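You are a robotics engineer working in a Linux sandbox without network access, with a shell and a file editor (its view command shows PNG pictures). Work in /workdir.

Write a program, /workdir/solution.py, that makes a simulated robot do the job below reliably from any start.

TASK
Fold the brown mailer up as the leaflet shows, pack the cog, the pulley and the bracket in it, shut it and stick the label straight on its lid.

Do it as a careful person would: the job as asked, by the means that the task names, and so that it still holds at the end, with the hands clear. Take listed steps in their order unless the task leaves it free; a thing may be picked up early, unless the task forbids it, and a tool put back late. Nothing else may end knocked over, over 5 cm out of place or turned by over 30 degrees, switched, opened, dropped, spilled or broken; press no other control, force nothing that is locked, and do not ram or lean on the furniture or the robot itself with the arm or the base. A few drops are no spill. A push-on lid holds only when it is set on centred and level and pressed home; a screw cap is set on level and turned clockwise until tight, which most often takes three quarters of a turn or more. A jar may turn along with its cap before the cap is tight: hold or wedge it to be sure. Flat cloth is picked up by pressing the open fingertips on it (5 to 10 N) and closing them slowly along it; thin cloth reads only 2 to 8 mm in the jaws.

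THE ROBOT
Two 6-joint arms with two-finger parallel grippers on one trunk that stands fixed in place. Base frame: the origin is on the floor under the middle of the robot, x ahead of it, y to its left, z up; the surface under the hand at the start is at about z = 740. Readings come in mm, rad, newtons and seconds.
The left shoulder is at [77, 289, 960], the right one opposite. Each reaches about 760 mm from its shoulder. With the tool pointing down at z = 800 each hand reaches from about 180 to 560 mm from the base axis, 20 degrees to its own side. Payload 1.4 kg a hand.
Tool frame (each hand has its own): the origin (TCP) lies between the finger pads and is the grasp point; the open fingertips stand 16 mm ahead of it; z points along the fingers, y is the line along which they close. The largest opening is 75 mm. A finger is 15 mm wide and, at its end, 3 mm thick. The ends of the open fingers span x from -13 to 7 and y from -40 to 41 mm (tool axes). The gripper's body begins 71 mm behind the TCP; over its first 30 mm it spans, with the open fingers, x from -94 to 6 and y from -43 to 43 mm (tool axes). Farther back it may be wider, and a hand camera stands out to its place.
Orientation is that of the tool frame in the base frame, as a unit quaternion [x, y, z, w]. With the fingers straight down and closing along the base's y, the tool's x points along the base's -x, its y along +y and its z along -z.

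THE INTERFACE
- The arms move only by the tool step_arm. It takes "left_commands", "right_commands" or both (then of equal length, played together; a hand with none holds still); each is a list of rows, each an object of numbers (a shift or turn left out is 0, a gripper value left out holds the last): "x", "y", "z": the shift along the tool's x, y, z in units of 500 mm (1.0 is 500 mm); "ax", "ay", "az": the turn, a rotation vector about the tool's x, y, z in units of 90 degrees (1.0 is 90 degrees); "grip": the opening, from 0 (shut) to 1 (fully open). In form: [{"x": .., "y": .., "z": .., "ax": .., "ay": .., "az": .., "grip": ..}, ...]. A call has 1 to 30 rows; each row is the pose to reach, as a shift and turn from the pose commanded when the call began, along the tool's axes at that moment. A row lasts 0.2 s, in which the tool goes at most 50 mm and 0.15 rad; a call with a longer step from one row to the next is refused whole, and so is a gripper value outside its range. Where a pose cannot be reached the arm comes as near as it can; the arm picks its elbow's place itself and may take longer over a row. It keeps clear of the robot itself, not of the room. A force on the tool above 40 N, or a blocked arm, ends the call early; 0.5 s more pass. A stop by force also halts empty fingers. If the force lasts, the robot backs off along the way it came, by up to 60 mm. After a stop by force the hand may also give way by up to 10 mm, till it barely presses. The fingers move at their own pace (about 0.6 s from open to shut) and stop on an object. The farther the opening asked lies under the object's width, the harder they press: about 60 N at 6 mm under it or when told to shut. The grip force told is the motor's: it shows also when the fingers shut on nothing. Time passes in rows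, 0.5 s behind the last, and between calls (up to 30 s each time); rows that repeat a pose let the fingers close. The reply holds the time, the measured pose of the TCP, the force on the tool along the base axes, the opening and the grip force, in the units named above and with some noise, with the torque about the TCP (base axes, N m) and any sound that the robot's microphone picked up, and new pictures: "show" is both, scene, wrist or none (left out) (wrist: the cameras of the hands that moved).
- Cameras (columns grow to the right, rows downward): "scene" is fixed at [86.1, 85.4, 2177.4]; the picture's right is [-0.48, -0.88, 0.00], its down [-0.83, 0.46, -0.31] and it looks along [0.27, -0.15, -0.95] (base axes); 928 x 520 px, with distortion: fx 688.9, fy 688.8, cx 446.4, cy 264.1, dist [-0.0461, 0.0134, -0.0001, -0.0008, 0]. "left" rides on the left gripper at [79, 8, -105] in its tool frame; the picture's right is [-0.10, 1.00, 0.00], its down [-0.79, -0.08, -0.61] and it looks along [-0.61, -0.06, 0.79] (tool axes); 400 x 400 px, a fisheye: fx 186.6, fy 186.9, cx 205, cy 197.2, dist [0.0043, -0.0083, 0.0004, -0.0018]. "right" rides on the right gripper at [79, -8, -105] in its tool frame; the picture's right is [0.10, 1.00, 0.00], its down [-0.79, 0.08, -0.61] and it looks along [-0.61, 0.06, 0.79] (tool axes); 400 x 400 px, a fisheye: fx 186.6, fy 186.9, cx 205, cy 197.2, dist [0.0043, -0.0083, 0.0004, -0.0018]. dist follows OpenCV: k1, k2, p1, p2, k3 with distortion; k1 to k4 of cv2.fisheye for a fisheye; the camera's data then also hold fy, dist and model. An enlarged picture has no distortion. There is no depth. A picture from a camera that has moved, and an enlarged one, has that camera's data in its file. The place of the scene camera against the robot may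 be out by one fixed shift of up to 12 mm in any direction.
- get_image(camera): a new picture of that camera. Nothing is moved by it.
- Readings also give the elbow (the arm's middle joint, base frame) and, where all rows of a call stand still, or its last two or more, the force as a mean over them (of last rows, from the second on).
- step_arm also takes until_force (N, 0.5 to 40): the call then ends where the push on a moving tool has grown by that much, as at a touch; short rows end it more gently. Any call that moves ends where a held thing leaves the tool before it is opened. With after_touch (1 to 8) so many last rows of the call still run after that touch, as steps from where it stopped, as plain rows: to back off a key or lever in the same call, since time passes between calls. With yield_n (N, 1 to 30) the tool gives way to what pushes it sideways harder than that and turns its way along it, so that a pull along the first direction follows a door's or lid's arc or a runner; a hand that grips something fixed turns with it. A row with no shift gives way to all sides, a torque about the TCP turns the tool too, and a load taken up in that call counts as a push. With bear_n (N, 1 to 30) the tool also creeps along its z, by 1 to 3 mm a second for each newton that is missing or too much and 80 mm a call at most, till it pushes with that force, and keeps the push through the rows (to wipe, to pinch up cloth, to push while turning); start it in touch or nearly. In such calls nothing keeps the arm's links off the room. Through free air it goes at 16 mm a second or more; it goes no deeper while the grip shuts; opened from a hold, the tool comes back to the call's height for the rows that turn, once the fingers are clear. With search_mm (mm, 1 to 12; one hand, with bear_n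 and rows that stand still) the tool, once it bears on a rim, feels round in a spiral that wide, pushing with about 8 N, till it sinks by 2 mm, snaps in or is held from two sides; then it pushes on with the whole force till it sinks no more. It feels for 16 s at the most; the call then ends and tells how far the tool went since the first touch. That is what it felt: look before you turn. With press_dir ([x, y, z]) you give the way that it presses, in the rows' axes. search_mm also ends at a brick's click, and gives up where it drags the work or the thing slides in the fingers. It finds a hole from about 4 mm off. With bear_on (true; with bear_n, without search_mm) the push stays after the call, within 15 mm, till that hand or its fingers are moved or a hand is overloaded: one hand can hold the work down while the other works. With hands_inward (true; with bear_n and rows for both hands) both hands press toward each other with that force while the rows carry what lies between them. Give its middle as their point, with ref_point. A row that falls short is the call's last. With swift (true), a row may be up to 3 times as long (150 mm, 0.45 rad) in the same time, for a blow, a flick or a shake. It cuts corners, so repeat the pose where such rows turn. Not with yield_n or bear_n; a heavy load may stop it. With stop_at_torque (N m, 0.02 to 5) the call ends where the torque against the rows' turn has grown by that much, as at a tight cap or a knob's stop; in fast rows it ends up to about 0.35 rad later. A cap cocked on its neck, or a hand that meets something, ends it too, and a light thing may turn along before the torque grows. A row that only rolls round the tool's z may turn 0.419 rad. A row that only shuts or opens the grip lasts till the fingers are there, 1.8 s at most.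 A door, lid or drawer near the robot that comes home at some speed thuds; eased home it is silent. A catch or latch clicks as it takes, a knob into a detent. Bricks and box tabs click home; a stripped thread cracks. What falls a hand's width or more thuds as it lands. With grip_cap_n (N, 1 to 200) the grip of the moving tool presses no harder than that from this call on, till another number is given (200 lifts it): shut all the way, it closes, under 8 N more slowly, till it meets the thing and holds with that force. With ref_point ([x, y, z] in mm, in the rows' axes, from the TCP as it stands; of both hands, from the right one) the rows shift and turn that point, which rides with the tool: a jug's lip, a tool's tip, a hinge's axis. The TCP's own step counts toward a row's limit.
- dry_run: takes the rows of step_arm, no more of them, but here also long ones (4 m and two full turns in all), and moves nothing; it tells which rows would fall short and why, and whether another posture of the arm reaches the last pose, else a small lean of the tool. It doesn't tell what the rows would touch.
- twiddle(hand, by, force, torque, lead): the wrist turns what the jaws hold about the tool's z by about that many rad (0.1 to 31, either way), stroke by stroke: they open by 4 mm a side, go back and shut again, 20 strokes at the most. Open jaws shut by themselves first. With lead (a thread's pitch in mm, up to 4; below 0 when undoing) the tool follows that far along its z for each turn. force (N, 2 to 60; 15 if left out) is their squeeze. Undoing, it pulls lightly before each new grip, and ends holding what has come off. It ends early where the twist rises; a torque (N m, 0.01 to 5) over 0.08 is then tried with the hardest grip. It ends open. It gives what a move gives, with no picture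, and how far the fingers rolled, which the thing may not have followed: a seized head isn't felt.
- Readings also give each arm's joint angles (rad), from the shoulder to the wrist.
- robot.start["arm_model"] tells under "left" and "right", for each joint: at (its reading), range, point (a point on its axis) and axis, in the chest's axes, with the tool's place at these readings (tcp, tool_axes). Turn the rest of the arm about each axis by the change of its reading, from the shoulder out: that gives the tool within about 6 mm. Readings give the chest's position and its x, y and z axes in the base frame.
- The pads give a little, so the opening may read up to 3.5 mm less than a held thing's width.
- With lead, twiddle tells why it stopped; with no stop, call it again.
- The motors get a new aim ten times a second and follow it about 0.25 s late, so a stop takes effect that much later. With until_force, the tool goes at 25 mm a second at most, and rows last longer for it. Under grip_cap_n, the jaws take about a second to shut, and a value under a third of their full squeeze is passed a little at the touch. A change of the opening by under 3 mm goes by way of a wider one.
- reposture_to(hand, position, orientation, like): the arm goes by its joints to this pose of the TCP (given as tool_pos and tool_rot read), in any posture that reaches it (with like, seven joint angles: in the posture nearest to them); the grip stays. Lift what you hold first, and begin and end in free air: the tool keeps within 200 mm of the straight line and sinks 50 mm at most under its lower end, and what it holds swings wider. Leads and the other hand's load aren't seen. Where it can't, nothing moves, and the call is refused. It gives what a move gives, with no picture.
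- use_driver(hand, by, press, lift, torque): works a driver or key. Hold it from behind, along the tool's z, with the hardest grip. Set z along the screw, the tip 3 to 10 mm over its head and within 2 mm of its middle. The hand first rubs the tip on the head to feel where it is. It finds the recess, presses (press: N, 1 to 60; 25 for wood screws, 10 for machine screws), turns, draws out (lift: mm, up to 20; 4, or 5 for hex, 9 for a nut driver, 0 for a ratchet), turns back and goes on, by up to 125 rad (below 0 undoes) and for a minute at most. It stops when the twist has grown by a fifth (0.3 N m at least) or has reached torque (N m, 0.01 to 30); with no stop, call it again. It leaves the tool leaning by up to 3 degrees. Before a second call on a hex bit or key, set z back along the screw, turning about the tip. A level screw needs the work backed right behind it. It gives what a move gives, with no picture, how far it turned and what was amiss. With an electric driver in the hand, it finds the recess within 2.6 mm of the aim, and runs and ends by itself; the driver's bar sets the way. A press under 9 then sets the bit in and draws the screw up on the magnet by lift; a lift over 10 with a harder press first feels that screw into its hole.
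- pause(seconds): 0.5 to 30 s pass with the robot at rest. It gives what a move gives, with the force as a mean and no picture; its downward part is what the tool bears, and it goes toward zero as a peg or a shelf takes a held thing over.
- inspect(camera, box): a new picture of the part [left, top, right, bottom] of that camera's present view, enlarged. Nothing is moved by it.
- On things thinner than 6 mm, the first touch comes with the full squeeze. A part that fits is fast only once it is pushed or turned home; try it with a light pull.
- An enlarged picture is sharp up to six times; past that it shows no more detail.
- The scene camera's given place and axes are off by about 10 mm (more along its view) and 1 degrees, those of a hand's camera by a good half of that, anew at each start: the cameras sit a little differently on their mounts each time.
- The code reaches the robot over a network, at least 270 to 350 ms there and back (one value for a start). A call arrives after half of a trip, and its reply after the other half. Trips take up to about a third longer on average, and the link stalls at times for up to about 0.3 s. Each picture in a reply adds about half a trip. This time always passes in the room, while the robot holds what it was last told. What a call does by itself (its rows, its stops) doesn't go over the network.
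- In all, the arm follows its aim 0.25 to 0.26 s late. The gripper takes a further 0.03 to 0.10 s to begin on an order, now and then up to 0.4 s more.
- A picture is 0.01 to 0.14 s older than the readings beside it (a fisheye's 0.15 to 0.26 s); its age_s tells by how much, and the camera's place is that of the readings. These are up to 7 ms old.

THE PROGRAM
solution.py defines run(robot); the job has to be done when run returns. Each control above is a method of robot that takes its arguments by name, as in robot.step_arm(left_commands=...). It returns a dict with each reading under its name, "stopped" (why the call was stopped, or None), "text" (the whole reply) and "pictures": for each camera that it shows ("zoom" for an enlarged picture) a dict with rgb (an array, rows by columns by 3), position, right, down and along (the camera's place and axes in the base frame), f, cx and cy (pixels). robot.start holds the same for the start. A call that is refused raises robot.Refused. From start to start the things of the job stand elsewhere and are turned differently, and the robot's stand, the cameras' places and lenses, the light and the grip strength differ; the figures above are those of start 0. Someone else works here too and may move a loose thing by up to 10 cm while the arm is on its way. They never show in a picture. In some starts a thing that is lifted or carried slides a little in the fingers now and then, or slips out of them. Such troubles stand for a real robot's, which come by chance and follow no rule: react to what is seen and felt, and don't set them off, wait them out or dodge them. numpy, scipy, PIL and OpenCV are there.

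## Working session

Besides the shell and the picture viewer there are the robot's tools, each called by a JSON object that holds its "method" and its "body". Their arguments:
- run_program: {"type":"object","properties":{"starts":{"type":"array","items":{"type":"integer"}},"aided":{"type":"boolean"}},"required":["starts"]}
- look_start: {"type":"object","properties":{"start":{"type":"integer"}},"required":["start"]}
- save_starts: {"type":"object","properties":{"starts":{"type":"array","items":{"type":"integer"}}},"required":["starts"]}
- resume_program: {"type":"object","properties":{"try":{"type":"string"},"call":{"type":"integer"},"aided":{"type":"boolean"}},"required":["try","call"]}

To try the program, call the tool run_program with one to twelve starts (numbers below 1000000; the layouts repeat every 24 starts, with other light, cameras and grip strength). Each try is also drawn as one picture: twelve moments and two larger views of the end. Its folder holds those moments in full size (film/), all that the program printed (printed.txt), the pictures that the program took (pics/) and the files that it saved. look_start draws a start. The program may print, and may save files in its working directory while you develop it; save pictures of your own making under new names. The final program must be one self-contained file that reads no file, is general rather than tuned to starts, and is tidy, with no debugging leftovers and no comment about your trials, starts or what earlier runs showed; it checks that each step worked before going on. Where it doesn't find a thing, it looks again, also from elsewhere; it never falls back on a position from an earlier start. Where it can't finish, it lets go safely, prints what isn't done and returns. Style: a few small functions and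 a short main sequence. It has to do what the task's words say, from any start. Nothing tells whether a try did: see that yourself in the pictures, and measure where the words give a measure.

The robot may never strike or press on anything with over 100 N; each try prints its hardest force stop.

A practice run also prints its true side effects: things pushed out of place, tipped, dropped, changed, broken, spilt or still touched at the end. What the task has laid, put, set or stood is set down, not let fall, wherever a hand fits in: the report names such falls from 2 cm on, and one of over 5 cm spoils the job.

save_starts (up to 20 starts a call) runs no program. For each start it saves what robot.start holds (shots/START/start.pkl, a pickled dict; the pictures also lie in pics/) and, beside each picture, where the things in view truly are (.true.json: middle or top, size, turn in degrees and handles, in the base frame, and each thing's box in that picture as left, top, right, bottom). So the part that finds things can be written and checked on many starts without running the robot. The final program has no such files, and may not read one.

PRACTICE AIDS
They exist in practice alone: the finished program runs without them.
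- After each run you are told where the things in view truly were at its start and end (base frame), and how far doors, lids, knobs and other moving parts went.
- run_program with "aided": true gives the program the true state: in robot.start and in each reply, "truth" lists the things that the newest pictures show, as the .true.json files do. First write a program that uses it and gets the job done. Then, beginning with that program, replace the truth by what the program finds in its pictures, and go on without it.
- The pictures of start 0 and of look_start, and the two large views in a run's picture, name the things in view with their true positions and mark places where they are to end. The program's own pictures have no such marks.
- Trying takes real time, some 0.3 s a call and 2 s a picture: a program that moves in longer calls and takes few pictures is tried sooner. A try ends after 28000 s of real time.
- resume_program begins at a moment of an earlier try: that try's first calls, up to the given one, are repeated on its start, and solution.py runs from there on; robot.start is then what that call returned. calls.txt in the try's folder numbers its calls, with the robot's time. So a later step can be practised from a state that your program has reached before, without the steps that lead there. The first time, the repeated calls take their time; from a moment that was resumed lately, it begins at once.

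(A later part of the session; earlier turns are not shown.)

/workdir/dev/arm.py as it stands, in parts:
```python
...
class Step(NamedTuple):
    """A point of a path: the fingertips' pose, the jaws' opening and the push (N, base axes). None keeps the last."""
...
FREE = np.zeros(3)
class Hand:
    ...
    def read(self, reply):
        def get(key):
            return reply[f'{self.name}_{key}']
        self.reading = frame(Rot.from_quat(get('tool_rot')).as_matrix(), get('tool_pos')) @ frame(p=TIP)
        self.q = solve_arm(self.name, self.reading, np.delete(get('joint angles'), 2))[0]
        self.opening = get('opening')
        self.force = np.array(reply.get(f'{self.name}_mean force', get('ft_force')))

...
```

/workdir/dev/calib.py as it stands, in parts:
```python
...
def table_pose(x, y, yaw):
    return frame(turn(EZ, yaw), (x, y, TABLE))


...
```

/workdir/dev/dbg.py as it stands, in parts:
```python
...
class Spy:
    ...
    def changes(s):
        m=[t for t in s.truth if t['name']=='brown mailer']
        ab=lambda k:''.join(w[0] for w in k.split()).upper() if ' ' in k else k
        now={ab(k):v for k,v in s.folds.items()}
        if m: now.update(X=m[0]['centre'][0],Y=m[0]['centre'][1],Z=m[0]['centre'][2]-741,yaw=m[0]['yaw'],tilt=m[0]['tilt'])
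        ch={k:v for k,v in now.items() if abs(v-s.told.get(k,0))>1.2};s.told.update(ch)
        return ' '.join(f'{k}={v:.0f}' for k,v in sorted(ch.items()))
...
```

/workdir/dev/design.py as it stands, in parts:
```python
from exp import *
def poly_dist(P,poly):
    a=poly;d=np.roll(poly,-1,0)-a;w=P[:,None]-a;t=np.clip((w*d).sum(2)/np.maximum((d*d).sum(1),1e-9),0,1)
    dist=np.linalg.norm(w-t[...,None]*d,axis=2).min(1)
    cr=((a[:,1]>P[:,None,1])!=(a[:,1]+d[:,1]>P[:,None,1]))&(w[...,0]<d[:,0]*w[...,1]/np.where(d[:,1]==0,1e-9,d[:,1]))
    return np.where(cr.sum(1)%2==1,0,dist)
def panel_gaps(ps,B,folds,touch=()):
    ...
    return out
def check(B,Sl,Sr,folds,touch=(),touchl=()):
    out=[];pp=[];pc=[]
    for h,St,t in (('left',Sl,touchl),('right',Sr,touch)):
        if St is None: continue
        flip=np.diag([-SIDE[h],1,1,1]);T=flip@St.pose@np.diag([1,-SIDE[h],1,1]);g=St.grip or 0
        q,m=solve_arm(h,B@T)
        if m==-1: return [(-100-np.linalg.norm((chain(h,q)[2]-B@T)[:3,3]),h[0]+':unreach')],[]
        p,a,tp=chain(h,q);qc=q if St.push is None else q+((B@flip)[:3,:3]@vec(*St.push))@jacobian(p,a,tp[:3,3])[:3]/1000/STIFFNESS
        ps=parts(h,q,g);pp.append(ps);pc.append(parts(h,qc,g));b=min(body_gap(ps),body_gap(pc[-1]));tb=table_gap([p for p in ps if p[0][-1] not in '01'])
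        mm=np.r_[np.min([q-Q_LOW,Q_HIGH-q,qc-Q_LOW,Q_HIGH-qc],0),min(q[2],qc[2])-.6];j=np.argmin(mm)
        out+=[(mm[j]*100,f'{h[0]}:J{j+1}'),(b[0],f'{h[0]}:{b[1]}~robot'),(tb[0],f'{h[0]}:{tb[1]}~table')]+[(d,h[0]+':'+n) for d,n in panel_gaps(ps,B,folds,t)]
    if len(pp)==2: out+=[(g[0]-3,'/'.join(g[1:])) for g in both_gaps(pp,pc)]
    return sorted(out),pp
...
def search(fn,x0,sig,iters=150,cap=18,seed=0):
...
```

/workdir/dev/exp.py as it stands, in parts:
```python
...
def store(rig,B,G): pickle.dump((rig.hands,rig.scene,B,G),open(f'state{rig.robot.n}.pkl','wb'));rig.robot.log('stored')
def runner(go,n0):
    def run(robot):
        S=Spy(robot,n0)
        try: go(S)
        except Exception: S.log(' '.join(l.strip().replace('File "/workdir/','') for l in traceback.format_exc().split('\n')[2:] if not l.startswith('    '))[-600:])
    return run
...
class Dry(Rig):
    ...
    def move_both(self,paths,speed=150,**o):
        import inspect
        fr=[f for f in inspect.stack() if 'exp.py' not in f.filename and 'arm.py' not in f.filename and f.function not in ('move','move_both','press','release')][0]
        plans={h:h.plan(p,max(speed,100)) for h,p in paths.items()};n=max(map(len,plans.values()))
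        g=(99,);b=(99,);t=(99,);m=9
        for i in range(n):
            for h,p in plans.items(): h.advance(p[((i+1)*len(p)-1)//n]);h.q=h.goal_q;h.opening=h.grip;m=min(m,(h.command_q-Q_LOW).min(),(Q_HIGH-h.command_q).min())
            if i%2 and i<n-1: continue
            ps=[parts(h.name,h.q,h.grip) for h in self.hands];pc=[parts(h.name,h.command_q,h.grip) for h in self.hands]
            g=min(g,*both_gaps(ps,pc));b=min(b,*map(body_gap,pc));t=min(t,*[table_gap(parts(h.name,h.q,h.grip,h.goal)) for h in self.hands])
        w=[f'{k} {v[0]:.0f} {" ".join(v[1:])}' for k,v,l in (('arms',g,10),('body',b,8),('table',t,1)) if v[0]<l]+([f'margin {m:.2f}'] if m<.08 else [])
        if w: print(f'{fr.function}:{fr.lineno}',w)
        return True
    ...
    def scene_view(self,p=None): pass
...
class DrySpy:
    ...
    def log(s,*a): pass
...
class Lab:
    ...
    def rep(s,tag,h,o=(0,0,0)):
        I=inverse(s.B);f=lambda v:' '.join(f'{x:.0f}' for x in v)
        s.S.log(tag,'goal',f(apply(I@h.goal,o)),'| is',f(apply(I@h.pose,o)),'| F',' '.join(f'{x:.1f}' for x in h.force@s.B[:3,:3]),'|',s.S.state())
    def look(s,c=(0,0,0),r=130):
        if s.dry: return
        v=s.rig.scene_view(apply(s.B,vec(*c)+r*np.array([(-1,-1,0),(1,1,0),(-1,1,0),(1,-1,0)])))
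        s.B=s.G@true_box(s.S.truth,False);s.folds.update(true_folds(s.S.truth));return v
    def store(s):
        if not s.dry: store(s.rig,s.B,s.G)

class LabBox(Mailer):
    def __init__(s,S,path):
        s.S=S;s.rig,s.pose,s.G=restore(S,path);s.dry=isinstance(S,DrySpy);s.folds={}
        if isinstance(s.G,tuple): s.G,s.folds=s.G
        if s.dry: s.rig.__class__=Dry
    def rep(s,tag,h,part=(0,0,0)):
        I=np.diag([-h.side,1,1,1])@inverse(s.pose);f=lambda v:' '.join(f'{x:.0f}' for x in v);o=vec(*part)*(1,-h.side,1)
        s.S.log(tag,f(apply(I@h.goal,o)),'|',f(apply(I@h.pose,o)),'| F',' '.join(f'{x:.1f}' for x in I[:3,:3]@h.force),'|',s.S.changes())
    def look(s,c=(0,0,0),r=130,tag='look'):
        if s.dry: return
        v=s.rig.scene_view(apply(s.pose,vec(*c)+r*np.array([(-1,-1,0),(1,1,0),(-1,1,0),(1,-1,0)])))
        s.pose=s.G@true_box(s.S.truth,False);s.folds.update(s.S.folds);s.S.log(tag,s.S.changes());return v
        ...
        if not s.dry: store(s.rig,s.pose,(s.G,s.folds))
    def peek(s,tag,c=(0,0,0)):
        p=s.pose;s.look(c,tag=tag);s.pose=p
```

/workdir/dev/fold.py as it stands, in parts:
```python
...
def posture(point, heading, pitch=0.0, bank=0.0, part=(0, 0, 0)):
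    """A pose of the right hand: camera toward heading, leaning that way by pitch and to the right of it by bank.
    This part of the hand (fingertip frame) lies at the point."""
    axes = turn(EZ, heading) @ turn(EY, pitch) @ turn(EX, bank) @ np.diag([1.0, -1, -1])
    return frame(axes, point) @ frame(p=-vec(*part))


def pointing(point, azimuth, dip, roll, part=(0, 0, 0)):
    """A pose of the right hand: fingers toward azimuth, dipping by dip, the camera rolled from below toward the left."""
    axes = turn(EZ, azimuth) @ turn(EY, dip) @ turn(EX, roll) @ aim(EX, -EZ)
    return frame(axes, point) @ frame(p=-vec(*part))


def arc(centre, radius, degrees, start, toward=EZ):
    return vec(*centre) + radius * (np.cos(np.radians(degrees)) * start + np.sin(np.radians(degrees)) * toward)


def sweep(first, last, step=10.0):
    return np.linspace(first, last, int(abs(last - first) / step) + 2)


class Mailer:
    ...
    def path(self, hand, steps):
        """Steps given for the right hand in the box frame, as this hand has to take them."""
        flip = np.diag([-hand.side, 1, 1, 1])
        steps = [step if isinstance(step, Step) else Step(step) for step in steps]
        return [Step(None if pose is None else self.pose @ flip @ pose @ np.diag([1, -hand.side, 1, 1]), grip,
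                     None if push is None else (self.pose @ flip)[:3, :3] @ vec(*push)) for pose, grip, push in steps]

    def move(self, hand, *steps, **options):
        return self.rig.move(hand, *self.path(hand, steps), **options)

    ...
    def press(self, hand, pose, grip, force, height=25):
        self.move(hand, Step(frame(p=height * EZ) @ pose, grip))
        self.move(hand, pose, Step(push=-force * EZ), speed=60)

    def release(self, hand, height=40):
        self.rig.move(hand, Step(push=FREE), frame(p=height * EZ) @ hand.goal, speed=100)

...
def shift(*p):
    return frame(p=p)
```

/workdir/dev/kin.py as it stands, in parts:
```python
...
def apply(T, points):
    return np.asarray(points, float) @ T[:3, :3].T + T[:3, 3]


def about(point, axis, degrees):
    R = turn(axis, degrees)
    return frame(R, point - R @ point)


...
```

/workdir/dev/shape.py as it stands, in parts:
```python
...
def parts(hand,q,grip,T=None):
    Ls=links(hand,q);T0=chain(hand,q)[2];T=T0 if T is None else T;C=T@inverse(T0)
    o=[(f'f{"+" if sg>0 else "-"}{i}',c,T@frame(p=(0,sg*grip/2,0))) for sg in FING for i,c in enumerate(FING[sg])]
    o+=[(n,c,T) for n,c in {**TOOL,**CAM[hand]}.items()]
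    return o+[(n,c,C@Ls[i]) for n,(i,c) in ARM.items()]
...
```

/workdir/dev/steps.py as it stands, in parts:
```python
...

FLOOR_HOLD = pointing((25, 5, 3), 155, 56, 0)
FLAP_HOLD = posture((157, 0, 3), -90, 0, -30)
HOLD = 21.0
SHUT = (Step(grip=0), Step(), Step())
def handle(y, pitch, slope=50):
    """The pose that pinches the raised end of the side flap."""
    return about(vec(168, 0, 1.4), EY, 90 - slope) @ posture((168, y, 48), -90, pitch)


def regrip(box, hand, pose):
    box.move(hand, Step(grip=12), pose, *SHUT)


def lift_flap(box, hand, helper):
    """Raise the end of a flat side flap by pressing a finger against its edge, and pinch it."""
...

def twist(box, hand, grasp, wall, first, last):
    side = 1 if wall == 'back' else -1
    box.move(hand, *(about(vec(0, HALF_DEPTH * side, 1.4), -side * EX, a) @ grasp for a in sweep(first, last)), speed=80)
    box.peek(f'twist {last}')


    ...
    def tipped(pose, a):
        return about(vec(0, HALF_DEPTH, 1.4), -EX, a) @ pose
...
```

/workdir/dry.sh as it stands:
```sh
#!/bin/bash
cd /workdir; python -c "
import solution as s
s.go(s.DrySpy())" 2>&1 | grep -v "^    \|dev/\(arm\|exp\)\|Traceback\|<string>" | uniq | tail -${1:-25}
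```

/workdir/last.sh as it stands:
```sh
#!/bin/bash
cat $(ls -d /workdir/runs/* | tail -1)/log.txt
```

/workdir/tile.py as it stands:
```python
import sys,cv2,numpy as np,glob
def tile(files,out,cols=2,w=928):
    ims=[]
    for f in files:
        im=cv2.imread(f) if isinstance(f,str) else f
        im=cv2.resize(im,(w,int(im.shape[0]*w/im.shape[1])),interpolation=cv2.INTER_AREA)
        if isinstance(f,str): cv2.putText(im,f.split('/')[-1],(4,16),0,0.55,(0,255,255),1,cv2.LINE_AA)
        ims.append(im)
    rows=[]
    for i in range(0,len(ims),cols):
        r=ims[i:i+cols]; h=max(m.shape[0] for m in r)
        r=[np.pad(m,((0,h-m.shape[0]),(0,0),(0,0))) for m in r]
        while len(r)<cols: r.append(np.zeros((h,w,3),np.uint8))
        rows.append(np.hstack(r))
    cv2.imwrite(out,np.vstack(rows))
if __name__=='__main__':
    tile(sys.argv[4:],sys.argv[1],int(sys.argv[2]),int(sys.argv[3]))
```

```bash
cd /workdir; grep -A32 "^#470" runs/034_start14/full.txt | cut -c1-220 | grep -v "joint\|elbow\|chest\|rot"; grep -A22 "^#468" runs/034_start14/full.txt | grep "right_ft\|right_tool_pos"; ls runs/034_start14/film
```

```text
#470 step_arm {'left_commands': 21}
time: 558.5
left_tool_pos: [573.6, 81.6, 870.0]
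left_ft_force: [-3.3, 0.0, 0.6]
left_ft_torque: [0.03, 0.01, -0.02]
left_opening: 0.0
left_gripper_force: 39.3
right_tool_pos: [362.7, -40.0, 759.0]
right_ft_force: [0.5, 0.4, -0.9]
right_ft_torque: [0.02, -0.02, 0.01]
right_opening: 0.0
right_gripper_force: 0.0
stops so far: 2, the hardest at 40 N
stopped in row 21 (right hand): the force on the tool passed its limit at 40 N (the readings are from after the stop); the commanded pose is now the measured one
box[373, -6, 741] -91 t0 back=36 front=47 LW=1 RBE=1
#471 step_arm {'right_commands': 7}
time: 560.8
left_tool_pos: [573.7, 82.0, 870.2]
left_ft_force: [-0.3, 0.2, 0.3]
left_ft_torque: [0.0, 0.03, -0.03]
left_opening: 0.0
left_gripper_force: 39.5
right_tool_pos: [353.1, -50.1, 749.2]
right_ft_force: [-1.1, -1.1, 27.4]
right_ft_torque: [0.05, -0.04, 0.03]
00_432s.png
01_455s.png
02_455s.png
03_480s.png
04_508s.png
05_508s.png
06_535s.png
07_535s.png
08_564s.png
09_594s.png
10_594s.png
11_607s.png
```

```bash
cd /workdir; python tile.py v/t.png 2 800 runs/034_start14/film/0[3578]*; grep -n "right_ft_force\|right_tool_pos\|^#" runs/034_start14/full.txt | awk '/#45[6-9]|#46[0-9]/{p=1} /#470/{p=0} p' | cut -d: -f2- | paste - - - | cut -c1-150 | head -20
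```

```text
#456 inspect {'camera': 'scene', 'box': [382, 257, 524, 398]}	#457 step_arm {'right_commands': 8}	right_tool_pos: [360.1, -42.3, 805.2]
right_ft_force: [-2.1, -1.5, 1.2]	#458 step_arm {'right_commands': 10}	right_tool_pos: [352.7, -50.3, 749.2]
right_ft_force: [-1.6, -2.3, 27.8]	#459 step_arm {'left_commands': 10}	right_tool_pos: [352.9, -50.5, 749.2]
right_ft_force: [-2.6, -0.9, 25.4]	#460 inspect {'camera': 'scene', 'box': [382, 257, 524, 398]}	#461 step_arm {'left_commands': 17}
right_tool_pos: [352.8, -50.3, 749.2]	right_ft_force: [-2.3, -0.7, 26.9]	#462 step_arm {'left_commands': 4}
right_tool_pos: [352.8, -50.3, 749.2]	right_ft_force: [-0.2, -0.5, 26.2]	#463 inspect {'camera': 'scene', 'box': [389, 258, 529, 395]}
#464 step_arm {'left_commands': 5}	right_tool_pos: [352.9, -50.3, 749.2]	right_ft_force: [-1.6, -1.0, 26.0]
#465 inspect {'camera': 'scene', 'box': [389, 258, 529, 395]}	#466 step_arm {'left_commands': 5}	right_tool_pos: [353.1, -50.2, 749.1]
right_ft_force: [-2.2, -0.2, 27.3]	#467 inspect {'camera': 'scene', 'box': [389, 258, 529, 395]}	#468 step_arm {'left_commands': 10}
right_tool_pos: [353.1, -50.1, 749.2]	right_ft_force: [-1.1, -1.1, 27.4]	#469 inspect {'camera': 'scene', 'box': [389, 258, 529, 395]}
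```

View /workdir/v/t.png

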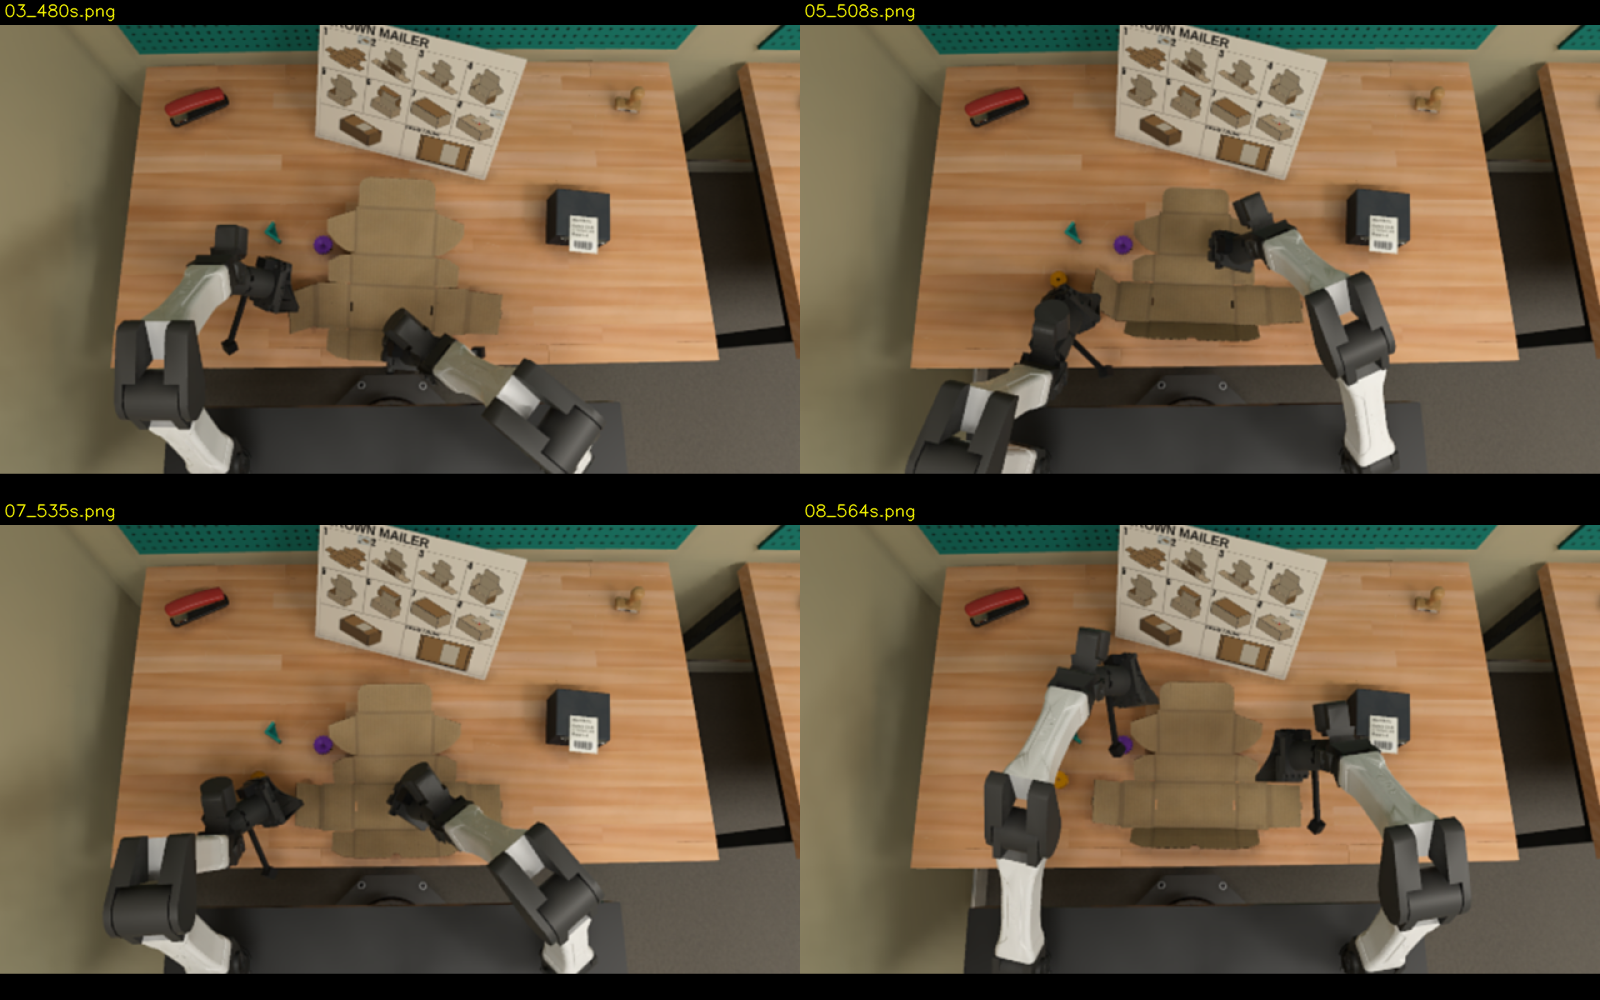

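```bash
cd /workdir; python - <<'E'
d=open('dev/design.py').read()
i=d.index('def poly_dist');j=d.index('def check(')
open('dev/shape.py','a').write(d[i:j]);open('dev/design.py','w').write(d[:i]+d[j:])
s=open('dev/exp.py').read()
s=s.replace("g=(99,);b=(99,);t=(99,);m=9","g=(99,);b=(99,);t=(99,);c=(99,);m=9")
s=s.replace("        w=[f'{k}","""            if self.box.folds.get('check',1): c=min(c,self.box.card_gap(paths))
        w=[f'{k}""").replace("('table',t,1))","('table',t,1),('card',c,5))")
s=s.replace("""        if isinstance(s.G,tuple): s.G,s.folds=s.G
        if s.dry: s.rig.__class__=Dry""","""        if isinstance(s.G,tuple): s.G,s.folds=s.G
        if s.dry: s.rig.__class__=Dry;s.rig.box=s
        else: S.folds={**s.folds,**S.folds};S.folds.pop('check',0);S.changes()""")
s=s[:s.index("    def peek")]+'''    def card_gap(s,hands):
        out=[(99,)]
        for h in hands:
            ps=[p for p in parts(h.name,h.q,h.grip,h.goal) if p[0] not in('f+0','f-0')]
            out+=[(d,h.name[0]+':'+n) for d,n in panel_gaps(ps,s.pose,s.folds)]
        return min(out)
    def expect(s,**k):
        if s.dry: s.folds.update({a.replace('_',' '):v for a,v in k.items()})
    def peek(s,tag,hand=None,c=(0,0,0),part=(0,0,0),**k):
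        if s.dry:
            s.expect(**k);g=s.card_gap(s.rig.hands)
            if k and g[0]<5: print('peek',tag,f'{g[0]:.0f}',g[1])
            return
        s.rig.scene_view(apply(s.pose,vec(*c)+130*np.array([(-1,-1,0),(1,1,0),(-1,1,0),(1,-1,0)])))
        if hand: s.rep(tag,hand,part)
        else: s.S.log(tag,s.S.changes())
'''
open('dev/exp.py','w').write(s)
s=open('dev/steps.py').read()
s=s.replace("FLOOR_HOLD = pointing((25, 5, 3), 155, 56, 0)","FLOOR_HOLD = pointing((30, 12, 3), 180, 60, 0, (6, 0, 0))").replace("HOLD = 21.0","HOLD = 19.0")
s=s[:s.index("def twist(")]+'''def tipped(angle):
    """The floor tipped up about its back crease (above 0) or its front crease (below 0)."""
    return about(vec(0, np.copysign(HALF_DEPTH, angle), CARD / 2), -EX, angle)


def twist(box, hand, grasp, first, last):
    box.move(hand, *(tipped(a) @ grasp for a in sweep(first, last)), speed=80)


def take_handle(box, hand, grasp):
    box.move(hand, Step(handle(0, 0, 55) @ shift(0, 0, -70), 40), handle(0, 0, 45) @ shift(0, 0, -30))
    box.move(hand, handle(0, 0, 45), Step(grip=15), grasp, *SHUT, speed=80)


def leave_handle(box, hand):
    box.move(hand, Step(grip=25), handle(0, 0, 48), handle(0, 0, 55) @ shift(0, 0, -70))


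def start_front(box):
    left, right = box.rig.hands
    def hook(a, push=0.0):
        tip = arc(arc((50, -HALF_DEPTH, 0), WALL, a, -EY), -13, max(a, 70), -EY)
        return Step(posture(tip, 0, 25, 20, (0, 22, 0)), 44, arc(FREE, push, a + 90 + max(0, 45 - a), -EY))
    box.expect(check=0)
    box.press(right, FLOOR_HOLD, 0, HOLD)
    lift_flap(box, left, right)
    box.move(left, *(handle(0, 0, slope) for slope in sweep(90, 50)))
    grasp = handle(5, -20)
    regrip(box, left, grasp)
    box.release(right, 30)
    box.press(right, posture((30, -85, 3), 0, 25, 5, (6, 0, 0)), 0, HOLD)
    twist(box, left, grasp, 0, -58)
    twist(box, left, grasp, -58, -30)
    box.release(right, 100)
    twist(box, left, grasp, -30, 0)
    box.expect(check=1, front=26, left_inner=45)
    box.press(right, FLOOR_HOLD, 0, HOLD)
    leave_handle(box, left)
    box.look()
    box.move(left, Step(shift(0, -20, 60) @ hook(25).pose, 44), shift(0, -10, 0) @ hook(25).pose)
    box.expect(check=0)
    box.move(left, *(hook(a, np.interp(a, (25, 58), (0, 4.5))) for a in sweep(25, 108)), speed=60)
    box.peek('hook', left, part=(0, 22, 0), front=112)
    box.move(left, *(hook(a, np.interp(a, (58, 108), (0, 4))) for a in sweep(108, 48)), shift(0, -10, 60) @ hook(48).pose)
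    box.expect(check=1, front=56)
    box.look()


def start_back(box):
    left, right = box.rig.hands
    take_handle(box, left, handle(-20, 38))
    box.release(right, 30)
    box.press(right, posture((55, 110, 3), 0, 35, 0, (6, 0, 0)), 0, HOLD)
    box.expect(check=0)
    for grasp, first, top, rest, then in ((handle(-20, 38), 0, 60, 30, handle(-20, 80)), (handle(-20, 80), 30, 90, 47, handle(0, 20))):
        twist(box, left, grasp, first, top)
        twist(box, left, grasp, top, rest)
        regrip(box, left, tipped(rest) @ then)
    box.release(right, 20)
    box.move(right, posture((220, 113, 60), 0, 35, 0), shift(190, 0, 150) @ FLOOR_HOLD)
    twist(box, left, handle(0, 20), 47, -4)
    box.peek('back', back=40, check=1)
    box.press(right, FLOOR_HOLD, 0, HOLD, 60)
    box.move(left, Step(grip=20))
    box.look()
    regrip(box, left, handle(0, 0))
    box.release(right, 100)


def overbend_back(box, top=158):
    left, right = box.rig.hands
    def behind_tuck(a, push=0.0):
        lean = (np.interp(a, (90, 160), v) for v in ((160, 185), (48, 45), (100, 120)))
        return Step(pointing(arc((58, HALF_DEPTH, 5), 190, a, EY), *lean), 0, arc(FREE, push, a + 90, EY))
    start = behind_tuck(55).pose
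    box.move(right, shift(130, -130, 60) @ start, shift(100, 0, 0) @ start)
    box.expect(check=0)
    twist(box, left, handle(0, 0), 0, -30)
    box.peek('tilted')
    box.move(right, start, behind_tuck(62))
    twist(box, left, handle(0, 0), -30, 0)
    box.peek('flat')
    for a0, a1 in ((62, 100), (100, 130), (130, 150), (150, top)):
        box.move(right, *(behind_tuck(a, np.interp(a, (50, 85), (0, 1.4))) for a in sweep(a0, a1)), speed=100)
        box.peek(a1, right, back=a1 + 2)
    box.move(right, *(behind_tuck(a) for a in sweep(top, 70)))
    box.expect(check=1, back=86)
    box.move(right, shift(100, 0, 20) @ behind_tuck(70).pose, posture((200, -100, 200), -30, 15, 20))
    box.look()


def overbend_front(box, top=158):
    right = box.rig.right
    def face(a, push=0.0):
        tip = arc((-30, -HALF_DEPTH, 0), np.interp(a, (65, 160), (60, 48)), a - np.interp(a, (25, 65), (14, 3)), -EY)
        return Step(posture(tip, 5, 20, 25), 0, arc(FREE, push, a + 115, -EY))
    box.move(right, shift(0, -20, 60) @ face(45).pose, shift(0, -15, 0) @ face(45).pose)
    box.expect(check=0)
    for a0, a1 in ((45, 80), (80, 110), (110, 140), (140, top)):
        box.move(right, *(face(a, np.interp(a, (55, 105, 160), (0, 5.5, 7))) for a in sweep(a0, a1)), speed=60)
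        box.peek(a1, right, front=a1)
    box.move(right, *(face(a, np.interp(a, (90, 160), (0, 4))) for a in sweep(top, 70)), speed=80)
    box.expect(check=1, front=86)
    box.look()
'''
open('dev/steps.py','w').write(s)
E
cat > solution.py <<'E'
import sys; sys.path.insert(0,'/workdir/dev')
from exp import *
def go(S):
    m=LabBox(S,'/workdir/runs/026_start14/state419.pkl')
    m.look()
    for f in (start_front,start_back,overbend_back,overbend_front): f(m);m.store()
run=runner(go,419)
E
./dry.sh
```

```text
leave_handle:46 ['card -1 l:f+1~left inner']
peek hook 2 r:body~front
take_handle:42 ['card 0 l:f+1~left inner']
regrip:15 ['margin 0.07']
twist:37 ['margin 0.07']
peek back -0 l:f+1~left inner
start_back:94 ['card 2 l:f+1~left inner']
regrip:15 ['card -1 l:f+1~left inner']
peek 100 -1 r:f-1~tuck
peek 130 1 l:f+1~left inner
peek 150 1 l:f+1~left inner
peek 158 1 l:f+1~left inner
peek 80 1 l:f+1~left inner
peek 110 1 l:f+1~left inner
peek 140 1 l:f+1~left inner
peek 158 1 l:f+1~left inner
```

```bash
cd /workdir; sed -i "s/not in('f+0','f-0')\]/not in('f+0','f-0','f+1','f-1')]/" dev/exp.py; sed -i 's/pointing((30, 12, 3), 180, 60/pointing((30, 14, 3), 186, 60/' dev/steps.py; ./dry.sh
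```

```text
peek hook 2 r:body~front
regrip:15 ['margin 0.07']
twist:37 ['margin 0.07']
```

{"method": "resume_program", "body": {"try": "026_start14", "call": 419, "aided": true}}

```text
start 14: the program ran to its end; ended at 616 s after 75 calls; force stops 0; side effects: post box left inner is still touched; post box front is still touched; picture: runs/035_start14/film.png
truly, at the start (base frame, mm): brown mailer middle [342.0, 29.0, 741.0], turned -108.0 degrees; cog middle [511.0, 156.0, 748.0], turned -55.0 degrees; brown mailer inside top [346.0, 28.0, 743.0], turned -108.0 degrees; pulley middle [432.0, 298.0, 748.0], turned 138.0 degrees; bracket middle [541.0, 264.0, 748.0], turned -125.0 degrees; label middle [510.0, -414.0, 815.0], turned -96.0 degrees; brown mailer right outer wall middle [302.0, -92.0, 741.0], turned to -0.0 degrees (shut 90.0, open 0.0); brown mailer right wall top middle [290.0, -127.0, 741.0], turned to -0.0 degrees (shut 90.0, open 0.0); brown mailer right inner wall middle [279.0, -162.0, 741.0], turned to -0.0 degrees (shut 90.0, open 0.0); brown mailer right back ear middle [387.0, -104.0, 741.0], turned to 0.0 degrees (shut 90.0, open 0.0); brown mailer right front ear middle [227.0, -51.0, 741.0], turned to -0.0 degrees (shut 90.0, open 0.0); brown mailer back wall middle [424.0, 2.0, 741.0], turned to -0.0 degrees (shut 90.0, open 0.0); brown mailer right lid wing middle [469.0, -126.0, 741.0], turned to 0.0 degrees (shut 90.0, open 0.0); brown mailer front wall middle [262.0, 56.0, 741.0], turned to 0.0 degrees (shut 90.0, open 0.0); brown mailer lid middle [503.0, -24.0, 741.0], turned to -0.0 degrees (shut 90.0, open 0.0); brown mailer left back ear middle [458.0, 110.0, 741.0], turned to 0.0 degrees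 (shut 90.0, open 0.0)
truly, at the end (base frame, mm): brown mailer middle [375.0, -9.0, 742.0], turned -89.0 degrees; cog middle [511.0, 156.0, 748.0], turned -55.0 degrees; brown mailer inside top [379.0, -9.0, 743.0], turned -89.0 degrees; pulley middle [432.0, 298.0, 748.0], turned 138.0 degrees; bracket middle [541.0, 264.0, 748.0], turned -125.0 degrees; label middle [510.0, -414.0, 815.0], turned -96.0 degrees; brown mailer left inner wall middle [373.0, 181.0, 768.0], turned to 45.6 degrees (shut 90.0, open 0.0); brown mailer front wall middle [307.0, -9.0, 771.0], turned to 61.6 degrees (shut 90.0, open 0.0); brown mailer left wall top middle [373.0, 156.0, 742.0], turned to 3.9 degrees (shut 90.0, open 0.0); brown mailer left outer wall middle [374.0, 119.0, 742.0], turned to 0.2 degrees (shut 90.0, open 0.0); brown mailer left front ear middle [307.0, 103.0, 770.0], turned to 1.0 degrees (shut 90.0, open 0.0); brown mailer left back ear middle [434.0, 104.0, 773.0], turned to -1.2 degrees (shut 90.0, open 0.0); brown mailer left lid wing middle [446.0, 99.0, 857.0], turned to 0.7 degrees (shut 90.0, open 0.0); brown mailer right front ear middle [309.0, -122.0, 770.0], turned to -0.1 degrees (shut 90.0, open 0.0); brown mailer back wall middle [435.0, -8.0, 775.0], turned to 75.4 degrees (shut 90.0, open 0.0); brown mailer lid middle [447.0, -8.0, 857.0], turned to 10.4 degrees (shut 90.0, open 0.0)
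truly, parts that move: brown mailer right outer wall turns from 90 (shut) to 0 (open) degrees: -0 at the start, -0 to 2.6 on the way, 0.1 at the end; brown mailer right wall top turns from 90 (shut) to 0 (open) degrees: -0 at the start, -0.7 to 0.3 on the way, 0.2 at the end; brown mailer right inner wall turns from 90 (shut) to 0 (open) degrees: -0 at the start, -0 to 0.7 on the way, 0.6 at the end; brown mailer right back ear turns from 90 (shut) to 0 (open) degrees: 0 at the start, -1.2 to 0.6 on the way, -1.2 at the end; brown mailer right front ear turns from 90 (shut) to 0 (open) degrees: -0 at the start, -0.1 to 0.1 on the way, -0.1 at the end; brown mailer back wall turns from 90 (shut) to 0 (open) degrees: -0 at the start, -0.3 to 85.1 on the way, 75.4 at the end; brown mailer right lid wing turns from 90 (shut) to 0 (open) degrees: 0 at the start, 0 to 0.7 on the way, 0.6 at the end; brown mailer front wall turns from 90 (shut) to 0 (open) degrees: 0 at the start, 0 to 113.8 on the way, 61.6 at the end
```

```bash
cd /workdir; ./last.sh
```

```text
#420 look 
#440 look LI=40 LT=3 front=26
#443 hook 50 -34 52 | 51 -30 53 | F 2.3 -5.4 1.5 | front=114
#445 look front=58
#445 stored
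#460 back LI=46 LT=2 Y=-8 Z=6 back=43 tilt=6
#464 look LI=40 Z=0 back=34 front=47 tilt=0 yaw=-90
#466 stored
#469 tilted LI=46 LT=3 X=360 Z=26 tilt=30
#472 flat LI=49 LO=3 X=365 Z=14 lid=3 tilt=6
#474 100 58 19 192 | 58 14 188 | F -1.5 4.0 -0.6 | LBE=-1 X=363 Z=12 lid=6 yaw=-92
#476 130 58 -71 151 | 59 -73 149 | F -0.5 1.1 0.2 | LI=47 LO=0 Z=1 tilt=0
#478 150 58 -113 100 | 57 -114 100 | F -0.5 0.8 2.4 | LBE=-4 lid=17 tuck=2
#480 158 58 -125 76 | 57 -124 76 | F -0.2 -0.0 2.6 | LBE=-6 lid=27
#483 look LBE=-1 back=78 lid=11
#483 stored
#486 80 -30 -65 57 | -27 -59 56 | F 1.7 -2.8 0.7 | X=367 front=81
#488 110 -30 -36 52 | -22 -36 42 | F 1.4 -3.5 0.6 | X=374 front=100 yaw=-90
#490 140 -30 -15 34 | -16 -37 13 | F 2.1 -4.6 1.9 | X=381 back=76 front=86
#492 158 -30 -8 20 | -11 -36 1 | F 0.6 -3.0 7.5 | front=89
#494 look LI=46 X=375 front=62
#494 stored
```

```bash
cd /workdir; cat > t20.py <<'E'
import sys; sys.path.insert(0,'dev')
from design import *
def ear(sy):
  def fn(x):
    az0,d0,r0,az1,d1,r1=x
    B=table_pose(390,20,-90);H=Step(pointing((35,0,3),180,60,0,(6,0,0)),0,(0,0,-15))
    n='right back ear' if sy>0 else 'right front ear'
    for a in (-20,10,50,90,135):
        o=[np.interp(a,(0,135),v) for v in ((az0,az1),(d0,d1),(r0,r1))]
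        p=arc((EAR_FOLD,sy*54.5,14),38,a-7,EX,-sy*EY)
        f={'right inner':42,'front':77,'back':76,'right back ear':77,n:max(a,0)}
        yield B,H,Step(pointing(p,*o),0),f,(n+'!',) if a>0 else ()
  return fn
ims=[]
for sy,x0 in ((1,(180,42,70,155,50,0)),(1,(180,45,-70,170,45,-60)),(-1,(170,55,0,185,55,0))):
    x=search(ear(sy),x0,(8,5,20,15,8,20),iters=70,cap=15)
E
python t20.py
```

```text
x [199.  39.  87. 158.  40. -31.] cost 75.6
   r:f+1~right back ear 8, r:body~right wing 17, l:j5~tuck 18, l:body~front 20
   r:body~right wing 10, l:j5~tuck 18, l:body~front 20, l:body~back 21
   r:f+2~right wing -1, r:body~right inner 13, l:j5~tuck 18, l:body~front 20
   r:stalk~right inner 7, r:body~right wing 8, r:cam~table 12, l:j5~tuck 18
   r:cam~right inner -1, r:body~front 16, r:body~right front ear 16, l:j5~tuck 18
x [173.  41. -39. 173.  49. -38.] cost 68.5
   r:f+0~right back ear -1, r:body~right wing 1, r:body~right inner 6, l:j5~tuck 18
   r:body~right inner 4, r:body~right wing 17, l:j5~tuck 18, l:body~front 20
   r:body~right inner 14, l:j5~tuck 18, l:body~front 20, l:body~back 21
   r:cam~right inner 12, l:j5~tuck 18, l:body~front 20, r:body~right front ear 20
   r:body~right wing 11, l:j5~tuck 18, f-3/f-2 20, l:body~front 20
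x [167.  57. -33. 184.  56.   1.] cost 28.3
   r:f-1~right front ear 1, l:j5~tuck 18, l:body~front 20, r:f-1~front 20
   l:j5~tuck 18, l:body~front 20, l:body~back 21, l:body~lid 22
   l:j5~tuck 18, r:f+2~front 19, l:body~front 20, l:body~back 21
   l:j5~tuck 18, r:f-0~right back ear 19, r:cam~right inner 19, l:body~front 20
   body/f-2 7, r:cam~right inner 10, r:body~right back ear 14, r:body~front 18
```

```bash
cd /workdir; sed -i "s/sy\*54.5,14)/sy*57.5,25)/; s/'right inner':42/'right inner':25/; s/^for sy,x0 in .*/for sy,x0 in ((1,(178,35,-60,170,38,-60)),(-1,(170,40,-20,175,42,-20))):/; s/(-20,10,50/(-22,10,50/" t20.py; python t20.py
```

```text
x [173.  34. -50. 167.  36. -45.] cost 28.0
   r:f+0~right back ear -1, r:body~right wing 13, r:J6 13, r:body~right inner 14
   r:body~right inner 13, r:J6 15, l:j5~tuck 18, l:body~front 20
   l:j5~tuck 18, r:body~right inner 19, l:body~front 20, l:body~back 21
   r:cam~right inner 16, l:j5~tuck 18, r:body~right front ear 19, l:body~front 20
   r:body~right front ear 15, r:body~front 16, l:j5~tuck 18, r:cam~right inner 19
x [158.  34. -42. 182.  47. -15.] cost 2.6
   r:f-0~right front ear 12, r:J3 15, l:j5~tuck 18, l:body~front 20
   l:j5~tuck 18, l:body~front 20, l:body~back 21, l:body~lid 22
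   l:j5~tuck 18, l:body~front 20, l:body~back 21, l:body~lid 22
   r:cam~right inner 14, l:j5~tuck 18, r:f+1~front 19, l:body~front 20
   r:f+2~front 15, l:j5~tuck 18, r:cam~right inner 19, l:body~front 20
```

```bash
cd /workdir; python - <<'E'
s=open('dev/steps.py').read()
s=s.replace("FLOOR_HOLD = pointing((30, 14, 3), 186, 60, 0, (6, 0, 0))","FLOOR_HOLD = pointing((33, 0, 3), 178, 62, 0, (6, 0, 0))\nREAR_HOLD = pointing((35, 28, 3), 190, 62, 0, (6, 0, 0))")
s=s.replace("""    box.press(right, FLOOR_HOLD, 0, HOLD)
    leave_handle(box, left)""","""    box.press(right, REAR_HOLD, 0, HOLD)
    leave_handle(box, left)""")
s=s.replace("(25, 58), (0, 4.5))) for a in sweep(25, 108))","(25, 58, 140), (0, 4, 6.5))) for a in sweep(25, 140))").replace("front=112","front=140").replace("(58, 108), (0, 4))) for a in sweep(108, 48)), shift(0, -10, 60) @ hook(48)","(80, 140), (0, 5))) for a in sweep(140, 65)), shift(0, -10, 60) @ hook(65)").replace("front=56","front=78")
s=s.replace("arc((50, -HALF_DEPTH, 0), WALL","arc((55, -HALF_DEPTH, 0), WALL")
s=s.replace("top=158","top=142").replace("((62, 100), (100, 130), (130, 150), (150, top))","((62, 100), (100, 130), (130, 136), (136, top))").replace("box.peek(a1, right, back=a1 + 2)","box.peek(a1, right, (0, 80, 0), back=a1 + 2)").replace("sweep(top, 70)))\n    box.expect(check=1, back=86)","sweep(top, 62)))\n    box.expect(check=1, back=76)").replace("behind_tuck(70).pose, posture((200, -100, 200), -30, 15, 20))","behind_tuck(62).pose, shift(190, 0, 150) @ FLOOR_HOLD)")
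s=s[:s.index("def overbend_front")]+'''def fold_ear(box, hand, side):
    name = hand.name + ('_back_ear' if side > 0 else '_front_ear')
    leans = ((178, 167), (35, 37), (-42, -42)) if side > 0 else ((162, 180), (36, 45), (-35, -20))
    def at(a, push=0.0):
        tip = arc((EAR_FOLD, side * 57.5, 25), 38, a - 7, EX, -side * EY)
        return Step(pointing(tip, *(np.interp(a, (0, 135), v) for v in leans)), 0, arc(FREE, push, a + 90, EX, -side * EY))
    start = shift(0, side * 8, 0) @ at(-20).pose
    box.move(hand, Step(shift(50, 0, 50) @ start, 0), shift(30, 0, 10) @ start, start)
    box.expect(check=0)
    for a0, a1 in ((0, 60), (60, 110), (110, 138)):
        box.move(hand, *(at(a, np.interp(a, (0, 20, 60, 140), (0, 1.5, 1.8, 3.3))) for a in sweep(a0, a1)), speed=50)
        box.peek(a1, hand, (-hand.side * 60, side * 50, 0), **{name: a1})
    box.move(hand, *(at(a, np.interp(a, (80, 140), (0, 2.5))) for a in sweep(138, 55, 20)))
    box.expect(check=1, **{name: 77})
    box.move(hand, shift(60, 0, 50) @ at(55).pose)
    box.look((-hand.side * 60, 0, 0))


def raise_side(box, hand, helper):
    box.expect(check=0)
    lift_flap(box, hand, helper)
    def carried(a):
        return shift(*arc((HALF_LENGTH - 168, 0, 0), 74.8, a, EX)) @ handle(0, 20, 90 + max(0, a - 50) / 2)
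    regrip(box, hand, carried(0))
    box.move(hand, *map(carried, sweep(0, 88)), speed=80)
    box.peek('raised', hand, (-hand.side * 80, 0, 0), **{hand.name + '_outer': 88, hand.name + '_inner': 20})
    box.move(hand, *map(carried, sweep(88, 50)), Step(grip=30), shift(0, 0, 40) @ carried(50))
    box.expect(**{hand.name + '_outer': 48, hand.name + '_inner': 40})
    box.look((-hand.side * 60, 0, 0))


def roll_side(box, hand):
    def straddle(x, z, opening, tilt, push=FREE):
        return Step(about(vec(x, 0, z), EX, 25) @ posture((x, 0, z), -90, 0, -tilt, (0, opening / 2, 0)), opening, vec(*push))
    def over(x, z, tilt, push):
        return straddle(x, z, (95 - x) / np.cos(np.radians(tilt)), tilt, push)
    box.move(hand, straddle(175, 150, 60, 20), straddle(165, 100, 60, 40))
    box.move(hand, *(straddle(*arc(arc((HALF_LENGTH, 0, 1.4), 74.8, a, EX), 45, a + np.interp(a, (48, 90), (36, 66)), EX)[::2], 60, 40)
                     for a in sweep(48, 90)), speed=60)
    n = hand.name
    box.peek('up', hand, (-hand.side * 80, 0, 0), (0, 30, 0), **{n + '_outer': 90, n + '_inner': 70, n + '_back_ear': 90, n + '_front_ear': 90})
    for x, z, tilt, push, a in ((48, 78, 25, (0, 0, -2.5), 90), (52, 54, 10, (0, 0, -2.5), 120), (65, 36, 0, (0, 0, -2), 150), (80, 27, 0, (0, 0, -1), 172), (85, 26, 0, FREE, 180)):
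        step = over(x, z, tilt, push)
        box.move(hand, step, speed=40)
        box.peek(a, hand, (-hand.side * 80, 0, 0), (0, step.grip / 2, 0), **{n + '_top': a - 90, n + '_inner': 90})
    box.move(hand, Step(grip=5), Step(), Step())
    box.peek(f'squeezed {hand.opening}', hand, (-hand.side * 80, 0, 0))
    box.move(hand, Step(grip=30), straddle(75, 95, 30, 0), speed=80)
    box.look((-hand.side * 60, 0, 0))
'''
open('dev/steps.py','w').write(s)
E
cat > solution.py <<'E'
import sys; sys.path.insert(0,'/workdir/dev')
from exp import *
def go(S):
    m=LabBox(S,'/workdir/runs/026_start14/state419.pkl');L,R=m.rig.hands
    m.look()
    for f in (start_front,start_back,overbend_back): f(m);m.store()
    m.press(R,FLOOR_HOLD,0,15,90);leave_handle(m,L);m.look();m.store()
    fold_ear(m,L,1);fold_ear(m,L,-1);m.store()
    m.release(R,90);m.move(R,shift(150,0,90)@FLOOR_HOLD);m.press(L,FLOOR_HOLD,0,HOLD,90);m.look()
    fold_ear(m,R,1);fold_ear(m,R,-1);m.store()
    raise_side(m,R,L);m.store();roll_side(m,R);m.store()
run=runner(go,419)
E
./dry.sh
```

```text
  File "/workdir/solution.py", line 8, in go
  File "/workdir/dev/steps.py", line 130, in fold_ear
  File "/workdir/dev/fold.py", line 37, in move
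arm.Failed: the left arm cannot reach [467. 169. 815.] [-0.01  0.63  1.81  0.75  0.59 -2.19]
start_front:73 ['arms 4 f-2 body']
start_front:75 ['arms 4 f-2 body']
regrip:16 ['margin 0.07']
twist:38 ['margin 0.07']
```

```bash
cd /workdir; sed -i 's/((178, 167), (35, 37), (-42, -42))/((174, 165), (35, 38), (-32, -35))/; s/pointing((35, 28, 3), 190/pointing((44, 28, 3), 190/' dev/steps.py; ./dry.sh
```

```text
start_front:73 ['arms 9 f-3 body']
start_front:75 ['arms 9 f-3 body']
regrip:16 ['margin 0.07']
twist:38 ['margin 0.07']
fold_ear:130 ['card 0 l:body~left wing', 'margin 0.04']
peek 110 1 l:cam~left inner
peek 138 -1 l:cam~left inner
peek 110 1 l:cam~left inner
peek 138 -1 l:cam~left inner
fold_ear:130 ['card -1 r:body~right wing']
fold_ear:130 ['margin 0.03']
peek up 5 r:f-3~right wing
peek 172 0 r:f-2~right top
peek 180 -0 r:f+2~right inner
```

```bash
cd /workdir; sed -i 's/Step(shift(50, 0, 50) @ start, 0), shift(30, 0, 10) @ start/Step(shift(60, 0, 40) @ start @ frame(turn(EZ, 15)), 0), shift(30, 0, 10) @ start/' dev/steps.py; ./dry.sh | grep fold_ear
```

```text
fold_ear:130 ['card 0 l:body~left wing']
fold_ear:130 ['card -1 r:body~right wing']
fold_ear:130 ['margin 0.03']
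```

{"method": "resume_program", "body": {"try": "026_start14", "call": 419, "aided": true}}

```text
start 14: the program ran to its end; ended at 729 s after 140 calls; force stops 0; side effects: none; picture: runs/036_start14/film.png
truly, at the start (base frame, mm): brown mailer middle [342.0, 29.0, 741.0], turned -108.0 degrees; cog middle [511.0, 156.0, 748.0], turned -55.0 degrees; brown mailer inside top [346.0, 28.0, 743.0], turned -108.0 degrees; pulley middle [432.0, 298.0, 748.0], turned 138.0 degrees; bracket middle [541.0, 264.0, 748.0], turned -125.0 degrees; label middle [510.0, -414.0, 815.0], turned -96.0 degrees; brown mailer right outer wall middle [302.0, -92.0, 741.0], turned to -0.0 degrees (shut 90.0, open 0.0); brown mailer right wall top middle [290.0, -127.0, 741.0], turned to -0.0 degrees (shut 90.0, open 0.0); brown mailer right inner wall middle [279.0, -162.0, 741.0], turned to -0.0 degrees (shut 90.0, open 0.0); brown mailer right back ear middle [387.0, -104.0, 741.0], turned to 0.0 degrees (shut 90.0, open 0.0); brown mailer right front ear middle [227.0, -51.0, 741.0], turned to -0.0 degrees (shut 90.0, open 0.0); brown mailer back wall middle [424.0, 2.0, 741.0], turned to -0.0 degrees (shut 90.0, open 0.0); brown mailer right lid wing middle [469.0, -126.0, 741.0], turned to 0.0 degrees (shut 90.0, open 0.0); brown mailer front wall middle [262.0, 56.0, 741.0], turned to 0.0 degrees (shut 90.0, open 0.0); brown mailer lid middle [503.0, -24.0, 741.0], turned to -0.0 degrees (shut 90.0, open 0.0); brown mailer left back ear middle [458.0, 110.0, 741.0], turned to 0.0 degrees (shut 90.0, open 0.0)
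truly, at the end (base frame, mm): brown mailer middle [363.0, -10.0, 741.0], turned -91.0 degrees; cog middle [511.0, 156.0, 748.0], turned -55.0 degrees; brown mailer inside top [367.0, -10.0, 743.0], turned -91.0 degrees; pulley middle [432.0, 298.0, 748.0], turned 138.0 degrees; bracket middle [541.0, 264.0, 748.0], turned -125.0 degrees; label middle [510.0, -414.0, 815.0], turned -96.0 degrees; brown mailer right inner wall middle [361.0, -117.0, 816.0], turned to 72.1 degrees (shut 90.0, open 0.0); brown mailer right wall top middle [360.0, -146.0, 798.0], turned to 29.8 degrees (shut 90.0, open 0.0); brown mailer back wall middle [432.0, -11.0, 771.0], turned to 58.6 degrees (shut 90.0, open 0.0); brown mailer left back ear middle [414.0, 85.0, 781.0], turned to 73.9 degrees (shut 90.0, open 0.0); brown mailer left front ear middle [318.0, 87.0, 780.0], turned to 73.4 degrees (shut 90.0, open 0.0); brown mailer front wall middle [296.0, -9.0, 772.0], turned to 63.6 degrees (shut 90.0, open 0.0); brown mailer right front ear middle [315.0, -103.0, 781.0], turned to 80.2 degrees (shut 90.0, open 0.0); brown mailer right outer wall middle [361.0, -125.0, 768.0], turned to 51.4 degrees (shut 90.0, open 0.0); brown mailer right back ear middle [411.0, -107.0, 781.0], turned to 75.1 degrees (shut 90.0, open 0.0); brown mailer left outer wall middle [365.0, 118.0, 742.0], turned to 0.4 degrees (shut 90.0, open 0.0)
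truly, parts that move: brown mailer right outer wall turns from 90 (shut) to 0 (open) degrees: -0 at the start, -0 to 90.4 on the way, 51.4 at the end; brown mailer right wall top turns from 90 (shut) to 0 (open) degrees: -0 at the start, -0.7 to 58 on the way, 29.8 at the end; brown mailer right inner wall turns from 90 (shut) to 0 (open) degrees: -0 at the start, -0 to 133.7 on the way, 72.1 at the end; brown mailer right back ear turns from 90 (shut) to 0 (open) degrees: 0 at the start, -1.4 to 141.6 on the way, 75.1 at the end; brown mailer right front ear turns from 90 (shut) to 0 (open) degrees: -0 at the start, -6.9 to 151.4 on the way, 80.2 at the end; brown mailer back wall turns from 90 (shut) to 0 (open) degrees: -0 at the start, -0.3 to 85 on the way, 58.6 at the end; brown mailer right lid wing turns from 90 (shut) to 0 (open) degrees: 0 at the start, 0 to 0.7 on the way, 0.6 at the end; brown mailer front wall turns from 90 (shut) to 0 (open) degrees: 0 at the start, 0 to 138.5 on the way, 63.6 at the end
```

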